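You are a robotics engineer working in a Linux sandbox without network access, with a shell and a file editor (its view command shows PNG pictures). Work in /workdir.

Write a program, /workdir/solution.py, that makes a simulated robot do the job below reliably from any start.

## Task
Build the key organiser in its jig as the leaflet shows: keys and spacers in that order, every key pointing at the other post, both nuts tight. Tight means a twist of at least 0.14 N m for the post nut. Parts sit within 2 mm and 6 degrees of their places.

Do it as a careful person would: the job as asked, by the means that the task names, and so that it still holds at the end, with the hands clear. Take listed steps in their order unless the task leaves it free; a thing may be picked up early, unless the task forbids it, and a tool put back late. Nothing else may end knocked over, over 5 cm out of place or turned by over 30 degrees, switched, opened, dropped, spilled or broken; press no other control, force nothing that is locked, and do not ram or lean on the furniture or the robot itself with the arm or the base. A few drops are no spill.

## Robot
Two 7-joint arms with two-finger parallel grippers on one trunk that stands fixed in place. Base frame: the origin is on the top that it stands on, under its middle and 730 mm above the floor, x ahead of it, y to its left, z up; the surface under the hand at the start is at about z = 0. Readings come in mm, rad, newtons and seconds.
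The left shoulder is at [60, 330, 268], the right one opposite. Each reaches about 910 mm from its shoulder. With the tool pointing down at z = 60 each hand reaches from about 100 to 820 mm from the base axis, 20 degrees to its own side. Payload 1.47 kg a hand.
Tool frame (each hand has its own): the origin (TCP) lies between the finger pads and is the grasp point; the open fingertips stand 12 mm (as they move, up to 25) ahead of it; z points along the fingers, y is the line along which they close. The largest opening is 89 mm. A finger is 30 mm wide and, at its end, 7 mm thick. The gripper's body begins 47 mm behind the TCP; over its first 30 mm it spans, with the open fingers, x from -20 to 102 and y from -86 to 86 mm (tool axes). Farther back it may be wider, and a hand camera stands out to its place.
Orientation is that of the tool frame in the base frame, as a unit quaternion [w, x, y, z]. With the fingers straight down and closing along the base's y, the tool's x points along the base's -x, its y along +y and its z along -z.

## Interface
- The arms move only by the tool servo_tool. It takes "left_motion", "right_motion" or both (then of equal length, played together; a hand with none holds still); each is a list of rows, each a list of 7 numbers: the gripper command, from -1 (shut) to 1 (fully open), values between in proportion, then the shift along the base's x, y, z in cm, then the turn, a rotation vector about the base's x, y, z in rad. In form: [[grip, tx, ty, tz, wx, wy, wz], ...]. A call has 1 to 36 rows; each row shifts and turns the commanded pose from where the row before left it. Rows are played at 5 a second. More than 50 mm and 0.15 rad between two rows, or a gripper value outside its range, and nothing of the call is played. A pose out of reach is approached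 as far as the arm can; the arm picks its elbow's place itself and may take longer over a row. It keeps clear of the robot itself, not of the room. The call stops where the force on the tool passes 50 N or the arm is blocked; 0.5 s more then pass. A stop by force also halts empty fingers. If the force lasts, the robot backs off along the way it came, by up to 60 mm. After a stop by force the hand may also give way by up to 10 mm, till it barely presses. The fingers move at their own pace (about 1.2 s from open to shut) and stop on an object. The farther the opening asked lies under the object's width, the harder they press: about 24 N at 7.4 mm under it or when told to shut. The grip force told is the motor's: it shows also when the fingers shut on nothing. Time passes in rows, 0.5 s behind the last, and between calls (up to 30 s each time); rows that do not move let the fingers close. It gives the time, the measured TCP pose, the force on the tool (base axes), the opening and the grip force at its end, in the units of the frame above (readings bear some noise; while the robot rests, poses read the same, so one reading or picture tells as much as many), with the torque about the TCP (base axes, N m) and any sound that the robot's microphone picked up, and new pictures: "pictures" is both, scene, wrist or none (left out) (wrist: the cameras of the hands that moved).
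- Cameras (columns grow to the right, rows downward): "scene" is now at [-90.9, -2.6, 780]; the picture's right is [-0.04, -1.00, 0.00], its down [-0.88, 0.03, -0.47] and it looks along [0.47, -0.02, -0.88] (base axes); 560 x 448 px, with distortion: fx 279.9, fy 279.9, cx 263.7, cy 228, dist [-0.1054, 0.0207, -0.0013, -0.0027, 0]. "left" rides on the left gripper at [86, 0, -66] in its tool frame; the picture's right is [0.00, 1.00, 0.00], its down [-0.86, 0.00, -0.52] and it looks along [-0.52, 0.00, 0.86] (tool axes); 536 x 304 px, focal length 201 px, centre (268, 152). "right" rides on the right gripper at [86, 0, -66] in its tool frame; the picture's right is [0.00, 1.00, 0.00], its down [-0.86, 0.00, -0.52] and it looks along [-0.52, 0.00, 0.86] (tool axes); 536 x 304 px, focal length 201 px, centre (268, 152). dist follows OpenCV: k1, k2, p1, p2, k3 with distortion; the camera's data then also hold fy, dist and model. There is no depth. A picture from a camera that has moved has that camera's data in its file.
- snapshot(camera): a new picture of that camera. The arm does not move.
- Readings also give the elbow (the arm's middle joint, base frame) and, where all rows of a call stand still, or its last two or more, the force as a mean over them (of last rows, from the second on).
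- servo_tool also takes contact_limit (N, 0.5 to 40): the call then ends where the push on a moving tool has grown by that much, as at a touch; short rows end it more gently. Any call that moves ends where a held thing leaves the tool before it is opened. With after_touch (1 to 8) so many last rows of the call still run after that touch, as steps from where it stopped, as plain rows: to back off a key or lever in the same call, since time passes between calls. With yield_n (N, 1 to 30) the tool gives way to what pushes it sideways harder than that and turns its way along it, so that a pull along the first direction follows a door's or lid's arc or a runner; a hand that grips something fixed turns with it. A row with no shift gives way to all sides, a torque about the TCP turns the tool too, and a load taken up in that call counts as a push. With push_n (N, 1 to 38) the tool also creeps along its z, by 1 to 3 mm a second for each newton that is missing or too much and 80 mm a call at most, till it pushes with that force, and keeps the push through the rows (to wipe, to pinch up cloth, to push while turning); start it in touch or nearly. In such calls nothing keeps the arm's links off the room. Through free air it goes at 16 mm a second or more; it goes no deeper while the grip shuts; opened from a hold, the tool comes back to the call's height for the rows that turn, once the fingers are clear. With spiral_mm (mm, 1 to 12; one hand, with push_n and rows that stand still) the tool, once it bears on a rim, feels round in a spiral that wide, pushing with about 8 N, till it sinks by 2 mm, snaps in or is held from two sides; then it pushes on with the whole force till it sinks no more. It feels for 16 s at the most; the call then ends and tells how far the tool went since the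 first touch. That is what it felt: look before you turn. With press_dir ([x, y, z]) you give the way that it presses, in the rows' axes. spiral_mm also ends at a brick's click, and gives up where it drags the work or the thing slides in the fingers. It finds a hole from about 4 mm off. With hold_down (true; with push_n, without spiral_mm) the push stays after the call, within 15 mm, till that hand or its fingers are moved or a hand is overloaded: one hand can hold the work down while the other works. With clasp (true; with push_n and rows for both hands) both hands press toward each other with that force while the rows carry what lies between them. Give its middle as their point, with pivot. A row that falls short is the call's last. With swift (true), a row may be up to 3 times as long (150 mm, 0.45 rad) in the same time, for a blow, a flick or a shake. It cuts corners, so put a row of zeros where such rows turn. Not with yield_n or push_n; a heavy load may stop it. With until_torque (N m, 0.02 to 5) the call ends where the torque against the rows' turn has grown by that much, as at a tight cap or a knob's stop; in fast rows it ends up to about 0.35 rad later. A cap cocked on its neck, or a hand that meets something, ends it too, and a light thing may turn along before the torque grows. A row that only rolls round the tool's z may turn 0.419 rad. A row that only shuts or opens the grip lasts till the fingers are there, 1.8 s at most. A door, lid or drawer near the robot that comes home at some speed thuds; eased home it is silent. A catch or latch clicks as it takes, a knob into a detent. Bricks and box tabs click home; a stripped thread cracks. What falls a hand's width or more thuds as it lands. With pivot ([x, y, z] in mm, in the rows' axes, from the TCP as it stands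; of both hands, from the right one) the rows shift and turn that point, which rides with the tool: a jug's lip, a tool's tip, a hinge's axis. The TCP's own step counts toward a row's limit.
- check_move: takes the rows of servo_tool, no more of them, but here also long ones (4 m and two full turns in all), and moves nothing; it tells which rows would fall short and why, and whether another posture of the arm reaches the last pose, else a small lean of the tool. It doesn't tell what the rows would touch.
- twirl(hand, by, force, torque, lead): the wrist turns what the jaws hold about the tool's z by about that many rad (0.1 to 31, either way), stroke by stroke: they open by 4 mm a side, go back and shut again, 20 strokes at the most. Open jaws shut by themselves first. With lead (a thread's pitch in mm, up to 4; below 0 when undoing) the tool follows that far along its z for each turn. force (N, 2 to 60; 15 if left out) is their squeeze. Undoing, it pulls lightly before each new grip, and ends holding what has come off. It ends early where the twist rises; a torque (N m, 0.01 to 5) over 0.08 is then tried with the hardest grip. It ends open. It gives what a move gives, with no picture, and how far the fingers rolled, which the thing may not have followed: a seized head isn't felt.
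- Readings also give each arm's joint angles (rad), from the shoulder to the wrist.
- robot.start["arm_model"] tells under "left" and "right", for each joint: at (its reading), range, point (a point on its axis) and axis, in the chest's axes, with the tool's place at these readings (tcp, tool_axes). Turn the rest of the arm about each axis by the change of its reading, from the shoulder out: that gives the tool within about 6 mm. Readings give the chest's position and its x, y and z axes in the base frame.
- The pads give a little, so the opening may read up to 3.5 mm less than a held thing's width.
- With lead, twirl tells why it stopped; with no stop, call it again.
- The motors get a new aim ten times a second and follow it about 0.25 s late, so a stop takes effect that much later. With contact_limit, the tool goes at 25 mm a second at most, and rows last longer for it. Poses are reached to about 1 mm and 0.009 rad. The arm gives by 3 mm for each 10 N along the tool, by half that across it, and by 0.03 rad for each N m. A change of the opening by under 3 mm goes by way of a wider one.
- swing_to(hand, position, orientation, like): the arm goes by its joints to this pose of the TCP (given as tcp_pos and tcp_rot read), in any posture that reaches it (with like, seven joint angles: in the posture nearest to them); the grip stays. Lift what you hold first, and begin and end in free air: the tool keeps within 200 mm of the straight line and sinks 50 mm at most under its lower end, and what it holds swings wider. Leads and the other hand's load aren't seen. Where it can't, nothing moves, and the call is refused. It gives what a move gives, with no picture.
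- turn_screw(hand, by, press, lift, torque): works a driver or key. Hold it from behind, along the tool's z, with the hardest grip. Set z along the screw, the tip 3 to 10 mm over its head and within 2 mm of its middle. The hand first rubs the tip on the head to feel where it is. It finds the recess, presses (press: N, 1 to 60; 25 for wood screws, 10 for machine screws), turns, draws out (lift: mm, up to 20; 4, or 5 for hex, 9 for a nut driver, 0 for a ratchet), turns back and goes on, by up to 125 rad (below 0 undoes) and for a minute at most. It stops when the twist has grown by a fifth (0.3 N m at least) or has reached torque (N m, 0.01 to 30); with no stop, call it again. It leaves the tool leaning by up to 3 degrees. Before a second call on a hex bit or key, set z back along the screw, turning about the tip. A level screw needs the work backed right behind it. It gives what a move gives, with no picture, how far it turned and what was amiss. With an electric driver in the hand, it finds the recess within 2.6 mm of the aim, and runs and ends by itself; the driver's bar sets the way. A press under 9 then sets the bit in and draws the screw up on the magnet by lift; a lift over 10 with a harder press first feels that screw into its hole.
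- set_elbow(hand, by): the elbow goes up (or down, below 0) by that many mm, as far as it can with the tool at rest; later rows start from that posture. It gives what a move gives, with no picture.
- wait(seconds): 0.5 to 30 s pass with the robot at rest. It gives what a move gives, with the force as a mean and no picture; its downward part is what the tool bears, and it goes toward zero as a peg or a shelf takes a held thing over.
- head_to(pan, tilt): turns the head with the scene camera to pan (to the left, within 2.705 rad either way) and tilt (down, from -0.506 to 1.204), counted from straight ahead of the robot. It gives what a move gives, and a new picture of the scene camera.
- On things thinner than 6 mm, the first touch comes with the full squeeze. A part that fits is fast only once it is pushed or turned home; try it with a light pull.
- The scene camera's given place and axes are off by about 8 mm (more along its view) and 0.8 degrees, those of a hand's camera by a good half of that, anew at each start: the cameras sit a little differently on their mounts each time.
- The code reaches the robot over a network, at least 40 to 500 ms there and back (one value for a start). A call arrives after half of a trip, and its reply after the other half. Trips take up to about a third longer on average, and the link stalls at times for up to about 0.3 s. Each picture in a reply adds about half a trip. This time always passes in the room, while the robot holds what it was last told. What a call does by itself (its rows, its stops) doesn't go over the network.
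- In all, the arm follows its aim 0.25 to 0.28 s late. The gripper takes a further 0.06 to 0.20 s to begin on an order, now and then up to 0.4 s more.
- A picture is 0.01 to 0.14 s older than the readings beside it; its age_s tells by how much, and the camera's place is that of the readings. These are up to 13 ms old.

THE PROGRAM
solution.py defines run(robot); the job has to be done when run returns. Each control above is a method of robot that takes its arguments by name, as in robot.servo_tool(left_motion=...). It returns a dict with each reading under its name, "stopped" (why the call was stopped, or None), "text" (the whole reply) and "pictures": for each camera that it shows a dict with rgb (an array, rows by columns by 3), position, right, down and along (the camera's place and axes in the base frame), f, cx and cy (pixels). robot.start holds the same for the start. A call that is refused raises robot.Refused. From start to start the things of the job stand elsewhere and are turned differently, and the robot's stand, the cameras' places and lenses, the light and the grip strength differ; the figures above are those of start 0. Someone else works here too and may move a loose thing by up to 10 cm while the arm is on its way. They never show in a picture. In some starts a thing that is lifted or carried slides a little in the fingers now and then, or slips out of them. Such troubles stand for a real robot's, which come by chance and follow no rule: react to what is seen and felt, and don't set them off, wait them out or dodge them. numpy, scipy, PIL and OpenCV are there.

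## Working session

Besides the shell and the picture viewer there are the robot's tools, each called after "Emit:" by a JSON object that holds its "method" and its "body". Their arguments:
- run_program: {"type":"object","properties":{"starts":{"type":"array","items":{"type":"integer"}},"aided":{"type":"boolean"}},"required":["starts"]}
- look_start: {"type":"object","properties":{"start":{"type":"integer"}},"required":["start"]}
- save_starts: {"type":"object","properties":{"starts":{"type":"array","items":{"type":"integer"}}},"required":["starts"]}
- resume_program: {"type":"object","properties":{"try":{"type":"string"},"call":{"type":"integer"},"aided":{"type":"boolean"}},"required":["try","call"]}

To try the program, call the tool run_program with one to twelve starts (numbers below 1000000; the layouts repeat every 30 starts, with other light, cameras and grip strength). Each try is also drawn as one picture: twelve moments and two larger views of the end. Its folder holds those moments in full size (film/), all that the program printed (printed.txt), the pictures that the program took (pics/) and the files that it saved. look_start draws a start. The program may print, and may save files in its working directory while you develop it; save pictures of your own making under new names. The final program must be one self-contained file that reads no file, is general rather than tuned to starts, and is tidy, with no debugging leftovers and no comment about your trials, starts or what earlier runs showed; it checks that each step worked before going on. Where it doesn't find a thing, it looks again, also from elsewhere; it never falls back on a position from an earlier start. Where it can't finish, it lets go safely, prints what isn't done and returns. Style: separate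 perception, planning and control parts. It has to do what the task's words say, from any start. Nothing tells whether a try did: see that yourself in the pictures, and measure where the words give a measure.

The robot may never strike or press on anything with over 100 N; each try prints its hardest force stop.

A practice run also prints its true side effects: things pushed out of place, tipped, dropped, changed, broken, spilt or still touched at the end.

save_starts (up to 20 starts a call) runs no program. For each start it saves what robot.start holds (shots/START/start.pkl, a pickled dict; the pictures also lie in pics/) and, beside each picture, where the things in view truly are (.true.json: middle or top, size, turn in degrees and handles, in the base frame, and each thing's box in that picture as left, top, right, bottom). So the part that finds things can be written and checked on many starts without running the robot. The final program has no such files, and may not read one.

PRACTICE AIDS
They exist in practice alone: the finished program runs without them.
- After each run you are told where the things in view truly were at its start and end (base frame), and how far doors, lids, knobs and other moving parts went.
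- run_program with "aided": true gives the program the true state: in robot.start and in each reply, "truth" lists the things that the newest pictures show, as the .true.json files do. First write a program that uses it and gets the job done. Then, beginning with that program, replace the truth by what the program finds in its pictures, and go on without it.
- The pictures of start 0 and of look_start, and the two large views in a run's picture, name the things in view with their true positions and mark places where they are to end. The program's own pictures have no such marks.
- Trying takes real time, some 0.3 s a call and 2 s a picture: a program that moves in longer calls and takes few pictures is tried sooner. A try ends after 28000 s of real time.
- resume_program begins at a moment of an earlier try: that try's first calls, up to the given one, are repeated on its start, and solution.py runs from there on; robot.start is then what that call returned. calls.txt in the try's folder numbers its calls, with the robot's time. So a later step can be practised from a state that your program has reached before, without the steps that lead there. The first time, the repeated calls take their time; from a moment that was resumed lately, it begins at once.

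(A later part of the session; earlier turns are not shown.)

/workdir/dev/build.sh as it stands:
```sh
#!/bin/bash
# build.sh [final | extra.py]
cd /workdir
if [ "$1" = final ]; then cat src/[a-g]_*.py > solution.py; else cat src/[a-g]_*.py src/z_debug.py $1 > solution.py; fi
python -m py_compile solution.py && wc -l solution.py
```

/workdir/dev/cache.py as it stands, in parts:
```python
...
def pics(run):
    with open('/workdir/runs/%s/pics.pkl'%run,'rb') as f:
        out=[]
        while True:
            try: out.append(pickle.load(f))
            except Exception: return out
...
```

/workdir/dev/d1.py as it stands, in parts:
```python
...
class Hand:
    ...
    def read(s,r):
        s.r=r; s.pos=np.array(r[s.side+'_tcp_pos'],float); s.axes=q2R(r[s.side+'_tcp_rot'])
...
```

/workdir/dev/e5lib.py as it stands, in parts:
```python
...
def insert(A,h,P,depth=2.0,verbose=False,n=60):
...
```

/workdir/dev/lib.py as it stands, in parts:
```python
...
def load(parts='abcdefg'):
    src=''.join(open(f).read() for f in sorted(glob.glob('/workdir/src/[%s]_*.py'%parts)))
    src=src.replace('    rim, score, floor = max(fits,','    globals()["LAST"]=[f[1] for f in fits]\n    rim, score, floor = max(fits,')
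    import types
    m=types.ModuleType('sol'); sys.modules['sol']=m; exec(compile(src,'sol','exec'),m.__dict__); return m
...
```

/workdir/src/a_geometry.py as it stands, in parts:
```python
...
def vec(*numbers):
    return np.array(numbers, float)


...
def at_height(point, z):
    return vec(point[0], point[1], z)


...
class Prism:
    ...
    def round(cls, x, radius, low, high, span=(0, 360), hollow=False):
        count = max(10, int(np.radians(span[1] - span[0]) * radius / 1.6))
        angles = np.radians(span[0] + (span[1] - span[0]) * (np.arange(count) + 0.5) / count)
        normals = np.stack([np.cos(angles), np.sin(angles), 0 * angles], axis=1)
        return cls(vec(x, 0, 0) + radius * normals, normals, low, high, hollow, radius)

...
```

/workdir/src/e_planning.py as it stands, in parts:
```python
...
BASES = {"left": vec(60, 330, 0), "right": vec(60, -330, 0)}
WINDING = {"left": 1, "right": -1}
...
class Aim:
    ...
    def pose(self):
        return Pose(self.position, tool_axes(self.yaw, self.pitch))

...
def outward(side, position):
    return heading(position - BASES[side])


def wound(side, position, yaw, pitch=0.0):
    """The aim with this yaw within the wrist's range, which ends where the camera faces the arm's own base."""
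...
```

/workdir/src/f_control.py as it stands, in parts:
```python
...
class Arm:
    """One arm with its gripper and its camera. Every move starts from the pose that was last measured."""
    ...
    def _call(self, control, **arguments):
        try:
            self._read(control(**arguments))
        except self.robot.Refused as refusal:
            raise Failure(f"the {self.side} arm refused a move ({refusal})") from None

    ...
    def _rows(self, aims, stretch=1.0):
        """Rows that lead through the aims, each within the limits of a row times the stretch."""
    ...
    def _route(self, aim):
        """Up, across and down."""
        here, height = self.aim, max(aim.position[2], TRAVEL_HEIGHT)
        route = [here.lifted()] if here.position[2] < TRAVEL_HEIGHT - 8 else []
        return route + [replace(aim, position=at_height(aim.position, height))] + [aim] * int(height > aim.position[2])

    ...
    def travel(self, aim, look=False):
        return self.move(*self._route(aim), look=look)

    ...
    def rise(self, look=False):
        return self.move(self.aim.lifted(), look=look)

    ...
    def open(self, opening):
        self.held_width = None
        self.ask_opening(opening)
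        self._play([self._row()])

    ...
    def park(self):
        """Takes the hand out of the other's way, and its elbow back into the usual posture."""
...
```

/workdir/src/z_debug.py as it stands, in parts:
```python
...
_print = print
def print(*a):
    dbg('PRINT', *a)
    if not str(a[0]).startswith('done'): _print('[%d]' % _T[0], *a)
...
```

View /tmp/o.png

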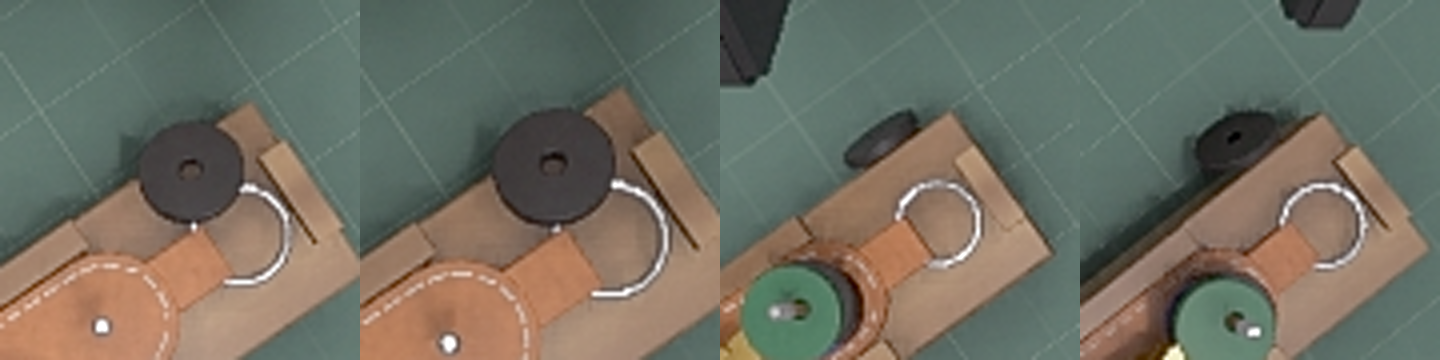

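```bash
cd /workdir; grep -n " 4\(2[0-9]\|3[0-9]\)\.[0-9]" runs/019_start135/calls.txt | tr '\n' ';' | cut -c1-900; cat > dev/x_reach.py <<'E'

def run(robot):
    a = Arm(robot, 'left')
    def chk(tag):
        out=[]
        for pos in ((239.5,293,44.5),(239.5,343,44.5),(200,300,38)):
            aim = wound('left', vec(*pos), 90)
            rows = a._rows(a._route(aim), 1)
            t = robot.check_move(left_motion=rows)['text']
            out.append(t[:330] if 'fall short' in t else 'ok')
        _print(tag, a.pose.origin, a.joints, a.reply['left_elbow'], out)
    chk('start')
    for by in (-40,-40,-40,-60):
        a._call(robot.set_elbow, hand='left', by=by); chk(by)
    _print(a.reply['text'][:200])
    aim = wound('left', vec(239.5,293,60), 90)
    a.travel(aim); chk('down')
    a.rise(); chk('up')
    a.travel(wound('left', vec(295,-36,114), 90)); chk('jig')
E
dev/build.sh dev/x_reach.py
```

```text
295:295 420.5 s servo_tool;296:296 423.4 s servo_tool;297:297 423.5 s check_move;298:298 425.9 s servo_tool;299:299 426.8 s check_move;300:300 429.4 s servo_tool;301:301 429.8 s check_move;302:302 429.9 s check_move;303:303 430.1 s check_move;304:304 430.3 s check_move;305:305 430.5 s check_move;306:306 430.7 s check_move;307:307 430.9 s check_move;308:308 431.1 s check_move;309:309 431.2 s check_move;310:310 431.4 s check_move;311:311 432.4 s servo_tool;312:312 432.6 s check_move;313:313 432.8 s check_move;314:314 435.1 s servo_tool;315:315 435.9 s check_move;316:316 438.4 s servo_tool;317:317 438.8 s check_move;318:318 438.9 s check_move;319:319 439.1 s check_move;320:320 439.3 s check_move;321:321 439.5 s check_move;322:322 439.7 s check_move;323:323 439.9 s check_move;
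1853 solution.py
```

Emit:
{"method": "resume_program", "body": {"try": "019_start135", "call": 300, "aided": true}}

```text
start 135: the program crashed; ended at 439 s after 21 calls; force stops 0; side effects: none; picture: runs/020_start135/film.png
truly, at the start (base frame, mm): house key middle [360.0, 278.0, 25.0], turned -90.0 degrees; key spacer middle [360.0, -194.0, 25.0], turned -90.0 degrees; house key middle [240.0, 178.0, 25.0], turned -90.0 degrees; key spacer middle [360.0, -249.0, 25.0], turned -90.0 degrees; house key middle [360.0, 178.0, 25.0], turned -90.0 degrees; key spacer middle [360.0, -304.0, 25.0], turned -90.0 degrees; house key middle [240.0, 278.0, 25.0], turned -90.0 degrees; key spacer middle [300.0, -221.0, 25.0], turned -90.0 degrees; house key middle [300.0, 228.0, 25.0], turned -90.0 degrees; key spacer middle [300.0, -276.0, 25.0], turned -90.0 degrees; organiser cover middle [205.0, -4.0, 25.0], turned -90.0 degrees; post nut middle [277.0, -146.0, 20.0], turned 96.0 degrees; post nut middle [152.0, -244.0, 20.0], turned 62.0 degrees; key organiser leaflet middle [584.0, 12.0, 133.0], turned -92.0 degrees; organiser back middle [295.0, -21.0, 52.0], turned -90.0 degrees; key organiser work board middle [300.0, -4.0, 19.0], turned -90.0 degrees
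truly, at the end (base frame, mm): house key middle [295.0, 10.0, 49.0], turned -89.0 degrees; key spacer middle [295.0, -36.0, 49.0], turned -90.0 degrees; house key middle [240.0, 278.0, 25.0], turned -90.0 degrees; key spacer middle [294.0, -117.0, 17.0], turned 75.0 degrees; house key middle [300.0, 228.0, 25.0], turned -90.0 degrees; key spacer middle [300.0, -276.0, 25.0], turned -90.0 degrees; organiser cover middle [205.0, -4.0, 25.0], turned -90.0 degrees; post nut middle [277.0, -146.0, 20.0], turned 96.0 degrees; post nut middle [152.0, -244.0, 20.0], turned 62.0 degrees; key organiser work board middle [300.0, -4.0, 19.0], turned -90.0 degrees; organiser back middle [295.0, -21.0, 52.0], turned -90.0 degrees; key organiser leaflet middle [584.0, 12.0, 133.0], turned -92.0 degrees
m reaches the last pose)", "left hand would fall short: row 2, 3, 4 (row 2: the arm would meet the robot's body; short by 23.0 mm and 0.035 rad; no clear posture reaches the last pose from here; it does with the tool turned by [0.0, 0.262, 0.0] rad about the base axes)"]
-40 [241.2 295.5  98.7] [-0.11 -1.06  0.44  3.15  0.44  1.06 -1.63] [-169.4, 283.3, 452.5] ["left hand would fall short: row 3, 4 (row 3: the arm would meet the robot's body; short by 19.0 mm and 0.0 rad; another posture of the arm reaches the last pose)", "left hand would fall short: row 4, 5 (row 4: the arm would meet the robot's body; short by 20.0 mm and 0.0 rad; another posture of the arm reaches the last pose)", "left hand would fall short: row 2, 3, 4 (row 2: the arm would meet the robot's body; short by 23.0 mm and 0.035 rad; no clear posture reaches the last pose from here; it does with the tool turned by [0.0, 0.262, 0.0] rad about the base axes)"]
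-60 [241.2 295.4  98.7] [-0.11 -1.06  0.44  3.15  0.44  1.06 -1.63] [-169.4, 283.3, 452.5] ["left hand would fall short: row 3, 4 (row 3: the arm would meet the robot's body; short by 19.0 mm and 0.0 rad; another posture of the arm reaches the last pose)", "left hand would fall short: row 4, 5 (row 4: the arm would meet the robot's body; short by 20.0 mm and 0.0 rad; another posture of the arm reaches the last pose)", "left hand would fall short: row 2, 3, 4 (row 2: the arm would meet the robot's body; short by 23.0 mm and 0.035 rad; no clear posture reaches the last pose from here; it does with the tool turned by [0.0, 0.262, 0.0] rad about the base axes)"]
time: 435.7
left_tcp_pos: [241.2, 295.4, 98.7]
left_tcp_rot: [-0.001, 0.727, -0.687, 0.0]
left_force: [0.1, -0.2, 0.3]
left_ft_torque: [0.01, -0.02, 0.0]
left_grip_width: 88.7
left_finger_force: 0.0
l
Traceback (most recent call last):
  File "solution.py", line 1851, in run
    a.travel(aim); chk('down')
    ~~~~~~~~^^^^^
  File "solution.py", line 1196, in travel
    return self.move(*self._route(aim), look=look)
           ~~~~~~~~~^^^^^^^^^^^^^^^^^^^^^^^^^^^^^^
  File "solution.py", line 1193, in move
    raise Failure(f"the {self.side} hand did not arrive ({self.reply['stopped'] or 'out of reach'})")
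<run_path>.Failure: the left hand did not arrive (out of reach)
```

```bash
cd /workdir; cut -c1-620 runs/020_start135/printed.txt | head -4; python - <<'E'
import sys; sys.path.insert(0,'dev')
from lib import *
import re
S=load()
# joint postures at the close views of keys near the left base, with outcome
for r in sorted(glob.glob('runs/01[349]_start*')):
    log=open(r+'/log.txt').read()
    ms=[m for m in re.finditer(r'measure_flat #(\d+) green key \[\s*(\S+)\s+(\S+)',log) if float(m.group(2))<250 and float(m.group(3))>200]
    if not ms: continue
    P=[]
    with open(r+'/pics.pkl','rb') as f:
        while True:
            try: p=pickle.load(f); P.append((p['tcp'][0],p['q']))
            except Exception: break
    for m in ms:
        i=int(m.group(1)); nxt=log[m.end():].split('\n')[1:3]
        print(r[5:],P[i][0].round(),P[i][1],'|',P[i+1][0].round(),P[i+1][1],'FAIL' if "can't" in nxt[0] else 'ok')
E
```

```text
start [241.1 295.5  98.5] [ 0.1  -1.02  0.13  3.16  0.13  1.   -1.41] [-158.5, 347.5, 469.0] ["left hand would fall short: row 3, 4 (row 3: the arm would meet the robot's body; short by 18.0 mm and 0.0 rad; another posture of the arm reaches the last pose)", "left hand would fall short: row 5 (row 5: the arm would meet the robot's body; short by 7.0 mm and 0.0 rad; another posture of the arm reaches the last pose)", "left hand would fall short: row 2, 3, 4 (row 2: the arm would meet the robot's body; short by 23.0 mm and 0.035 rad; no clear posture reaches the last pose from here; it does with the tool turned by 
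-40 [241.2 295.5  98.8] [-0.11 -1.06  0.44  3.15  0.44  1.06 -1.63] [-168.4, 279.6, 452.1] ["left hand would fall short: row 3, 4 (row 3: the arm would meet the robot's body; short by 19.0 mm and 0.0 rad; another posture of the arm reaches the last pose)", "left hand would fall short: row 4, 5 (row 4: the arm would meet the robot's body; short by 20.0 mm and 0.0 rad; another posture of the arm reaches the last pose)", "left hand would fall short: row 2, 3, 4 (row 2: the arm would meet the robot's body; short by 23.0 mm and 0.035 rad; no clear posture reaches the last pose from here; it does with the tool turned b
-40 [241.2 295.5  98.7] [-0.11 -1.06  0.44  3.15  0.44  1.06 -1.63] [-169.4, 283.3, 452.5] ["left hand would fall short: row 3, 4 (row 3: the arm would meet the robot's body; short by 19.0 mm and 0.0 rad; another posture of the arm reaches the last pose)", "left hand would fall short: row 4, 5 (row 4: the arm would meet the robot's body; short by 20.0 mm and 0.0 rad; another posture of the arm reaches the last pose)", "left hand would fall short: row 2, 3, 4 (row 2: the arm would meet the robot's body; short by 23.0 mm and 0.035 rad; no clear posture reaches the last pose from here; it does with the tool turned b
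-40 [241.2 295.5  98.7] [-0.11 -1.06  0.44  3.15  0.44  1.06 -1.63] [-169.4, 283.3, 452.5] ["left hand would fall short: row 3, 4 (row 3: the arm would meet the robot's body; short by 19.0 mm and 0.0 rad; another posture of the arm reaches the last pose)", "left hand would fall short: row 4, 5 (row 4: the arm would meet the robot's body; short by 20.0 mm and 0.0 rad; another posture of the arm reaches the last pose)", "left hand would fall short: row 2, 3, 4 (row 2: the arm would meet the robot's body; short by 23.0 mm and 0.035 rad; no clear posture reaches the last pose from here; it does with the tool turned b
013_start42 [236. 279.  71.] [ 0.41 -1.47 -1.52  3.15 -1.02  1.24 -1.2 ] | [240. 245.  96.] [ 1.08 -1.12 -0.84  3.07 -0.81  1.17 -0.5 ] ok
014_start48 [235. 280.  75.] [ 0.36 -1.69 -1.61  3.16 -1.13  1.44 -1.09] | [239. 243.  98.] [ 1.2  -1.23 -0.93  3.05 -0.91  1.29 -0.34] ok
014_start63 [238. 282.  73.] [ 0.4  -1.29 -1.39  3.16 -0.86  1.09 -1.31] | [239. 244.  97.] [ 0.93 -1.02 -0.65  3.09 -0.64  1.06 -0.62] ok
014_start74 [242. 337.  74.] [ 0.32 -1.01 -1.24  3.05 -0.56  1.01 -1.69] | [239. 293.  98.] [ 0.51 -1.07 -0.45  3.15 -0.45  1.07 -1.06] ok
014_start89 [237. 286.  75.] [ 0.43 -1.56 -1.54  3.12 -1.05  1.34 -1.17] | [240. 244.  97.] [ 1.13 -1.16 -0.88  3.06 -0.85  1.22 -0.45] ok
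019_start111 [236. 332.  74.] [ 0.27 -1.12 -1.29  3.08 -0.66  1.07 -1.59] | [240. 291.  98.] [ 0.56 -1.08 -0.5   3.15 -0.51  1.08 -0.96] ok
019_start112 [242. 336.  75.] [-0.02 -0.68 -0.68  3.08  0.07  0.91 -2.13] | [239. 293.  97.] [-0.04 -1.06  0.37  3.16  0.37  1.04 -1.62] FAIL
019_start112 [211. 359.  73.] [-0.38 -0.61 -0.41  3.07  0.18  1.03 -2.44] | [240. 293.  98.] [-0.03 -1.04  0.35  3.15  0.35  1.03 -1.66] ok
019_start123 [253. 280.  74.] [ 0.83 -0.94 -1.3   2.95 -0.53  1.   -1.75] | [240. 242.  98.] [ 0.86 -0.97 -0.56  3.09 -0.53  1.   -1.18] ok
019_start129 [235. 387.  75.] [-0.06 -0.62 -0.83  2.99 -0.04  0.95 -2.2 ] | [245. 341.  96.] [ 0.12 -1.03 -0.28  3.16 -0.28  1.   -1.39] ok
019_start132 [235. 283.  74.] [ 0.38 -1.37 -1.43  3.16 -0.9   1.17 -1.29] | [240. 244.  97.] [ 0.98 -1.05 -0.72  3.08 -0.7   1.09 -0.58] ok
019_start135 [235. 332.  72.] [-0.07 -0.74 -0.67  3.13  0.04  0.91 -2.08] | [241. 295.  98.] [ 0.1  -1.02  0.13  3.16  0.13  1.   -1.41] FAIL
019_start135 [215. 360.  71.] [-0.27 -0.63 -0.55  3.07  0.1   1.   -2.37] | [240. 294.  98.] [ 0.02 -1.04  0.26  3.16  0.27  1.02 -1.62] FAIL
019_start135 [242. 291.  73.] [ 0.51 -1.64 -1.58  3.06 -1.09  1.41 -1.17] | [244. 283.  99.] [ 1.02 -1.36 -0.96  3.07 -0.95  1.4  -0.62] ok
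```

```bash
cd /workdir; cat > dev/x_reach.py <<'E'

def run(robot):
    arms = {s: Arm(robot, s) for s in BASES}
    def chk(a, tag, places):
        out=[]
        for pos in places:
            for yaw in (90,30,150,210):
                aim = wound(a.side, vec(*pos), yaw*WINDING[a.side])
                if not aim: out.append('-'); continue
                t = robot.check_move(**{a.side+'_motion': a._rows(a._route(aim), 1)})['text']
                out.append('ok' if 'fall short' not in t else 'post' if 'another posture' in t else 'NO')
            out.append('|')
        _print(tag, a.pose.origin.round(), a.joints, ' '.join(out))
    def swing(a, pos, k, z):
        aim = wound(a.side, at_height(vec(*pos), z), 90*WINDING[a.side])
        a.travel(aim)
        q1 = -WINDING[a.side]*np.radians(outward(a.side, aim.position))
        q7 = np.radians(WINDING[a.side]*(aim.yaw-outward(a.side, aim.position))-180)
        try: a._call(robot.swing_to, hand=a.side, position=aim.position.tolist(), like=[q1+0.8*k,-1.15,-k,3.05,-k,1.2,q7+0.8*k], orientation=np.roll(Rotation.from_matrix(aim.pose.axes).as_quat(), 1).tolist())
        except Failure as f: _print(f)
    a = arms['left']; P=((239.5,293,44.5),(239.5,343,44.5),(220,300,38))
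    chk(a,'start',P)
    for k,z in ((0.85,200),(0.85,160),(1.3,160),(-0.85,160)):
        swing(a,P[0],k,z); chk(a,(k,z),P)
    a.park(); a = arms['right']
    for pos in ((222,-304,39),(196,-297,39),(176,-250,39),(190,-302,24),(152,-269,39)):
        for k,z in ((0,160),(0.85,160),(1.3,160)):
            try: swing(a,pos,k,z); chk(a,(pos,k),[pos])
            except Failure as f: _print(pos,f)
E
dev/build.sh dev/x_reach.py
```

```text
1863 solution.py
```

Emit:
{"method": "resume_program", "body": {"try": "019_start135", "call": 300, "aided": true}}

```text
start 135: the program ran to its end; ended at 489 s after 123 calls; force stops 0; side effects: none; picture: runs/021_start135/film.png
truly, at the start (base frame, mm): house key middle [360.0, 278.0, 25.0], turned -90.0 degrees; key spacer middle [360.0, -194.0, 25.0], turned -90.0 degrees; house key middle [240.0, 178.0, 25.0], turned -90.0 degrees; key spacer middle [360.0, -249.0, 25.0], turned -90.0 degrees; house key middle [360.0, 178.0, 25.0], turned -90.0 degrees; key spacer middle [360.0, -304.0, 25.0], turned -90.0 degrees; house key middle [240.0, 278.0, 25.0], turned -90.0 degrees; key spacer middle [300.0, -221.0, 25.0], turned -90.0 degrees; house key middle [300.0, 228.0, 25.0], turned -90.0 degrees; key spacer middle [300.0, -276.0, 25.0], turned -90.0 degrees; organiser cover middle [205.0, -4.0, 25.0], turned -90.0 degrees; post nut middle [277.0, -146.0, 20.0], turned 96.0 degrees; post nut middle [152.0, -244.0, 20.0], turned 62.0 degrees; key organiser leaflet middle [584.0, 12.0, 133.0], turned -92.0 degrees; organiser back middle [295.0, -21.0, 52.0], turned -90.0 degrees; key organiser work board middle [300.0, -4.0, 19.0], turned -90.0 degrees
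truly, at the end (base frame, mm): house key middle [295.0, 10.0, 49.0], turned -89.0 degrees; key spacer middle [295.0, -36.0, 49.0], turned -90.0 degrees; house key middle [240.0, 278.0, 25.0], turned -90.0 degrees; key spacer middle [294.0, -117.0, 17.0], turned 75.0 degrees; house key middle [300.0, 228.0, 25.0], turned -90.0 degrees; key spacer middle [300.0, -276.0, 25.0], turned -90.0 degrees; organiser cover middle [205.0, -4.0, 25.0], turned -90.0 degrees; post nut middle [277.0, -146.0, 20.0], turned 96.0 degrees; post nut middle [152.0, -244.0, 20.0], turned 62.0 degrees; organiser back middle [295.0, -21.0, 52.0], turned -90.0 degrees; key organiser work board middle [300.0, -4.0, 19.0], turned -90.0 degrees
start [241. 296.  98.] [ 0.1  -1.02  0.13  3.16  0.13  1.   -1.41] post post post post | post post post post | post post post post |
(0.85, 200) [240. 293. 200.] [ 0.9  -1.31 -0.52  2.87 -0.5   1.54 -0.8 ] ok ok ok ok | ok ok ok ok | post post post post |
(0.85, 160) [239. 293. 159.] [ 0.86 -1.32 -0.6   2.98 -0.59  1.45 -0.8 ] ok ok ok ok | ok ok ok ok | post post post post |
(1.3, 160) [239. 293. 160.] [ 1.08 -1.48 -0.75  2.95 -0.75  1.62 -0.62] ok ok ok ok | ok ok ok ok | post post post post |
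(-0.85, 160) [239. 293. 160.] [-0.46 -1.32  0.61  2.98  0.59  1.46 -1.94] ok ok post post | ok ok ok post | post post post post |
((222, -304, 39), 0) [ 222. -304.  160.] [ 0.17 -1.26 -0.02  3.06 -0.02  1.35 -1.4 ] post post post post |
((222, -304, 39), 0.85) [ 222. -304.  160.] [ 0.77 -1.42 -0.55  3.02 -0.54  1.52 -0.87] post post post post |
((222, -304, 39), 1.3) [ 222. -304.  160.] [ 0.87 -1.49 -0.62  3.01 -0.62  1.59 -0.78] post post post post |
(196, -297, 39) the right hand did not arrive (out of reach)
(196, -297, 39) the right hand did not arrive (out of reach)
(196, -297, 39) the right hand did not arrive (out of reach)
((176, -250, 39), 0) [ 176. -250.  160.] [ 0.62 -1.43 -0.02  3.09 -0.02  1.48 -0.95] post NO post NO |
((176, -250, 39), 0.85) [ 176. -250.  160.] [ 1.13 -1.56 -0.46  3.07 -0.46  1.62 -0.47] post NO post NO |
((176, -250, 39), 1.3) [ 176. -250.  160.] [ 1.37 -1.69 -0.61  3.04 -0.62  1.76 -0.25] post NO post NO |
(190, -302, 24) the right hand did not arrive (out of reach)
(190, -302, 24) the right hand did not arrive (out of reach)
(190, -302, 24) the right hand did not arrive (out of reach)
(152, -269, 39) the right hand did not arrive (out of reach)
(152, -269, 39) the right hand did not arrive (out of reach)
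(152, -269, 39) the right hand did not arrive (out of reach)
```

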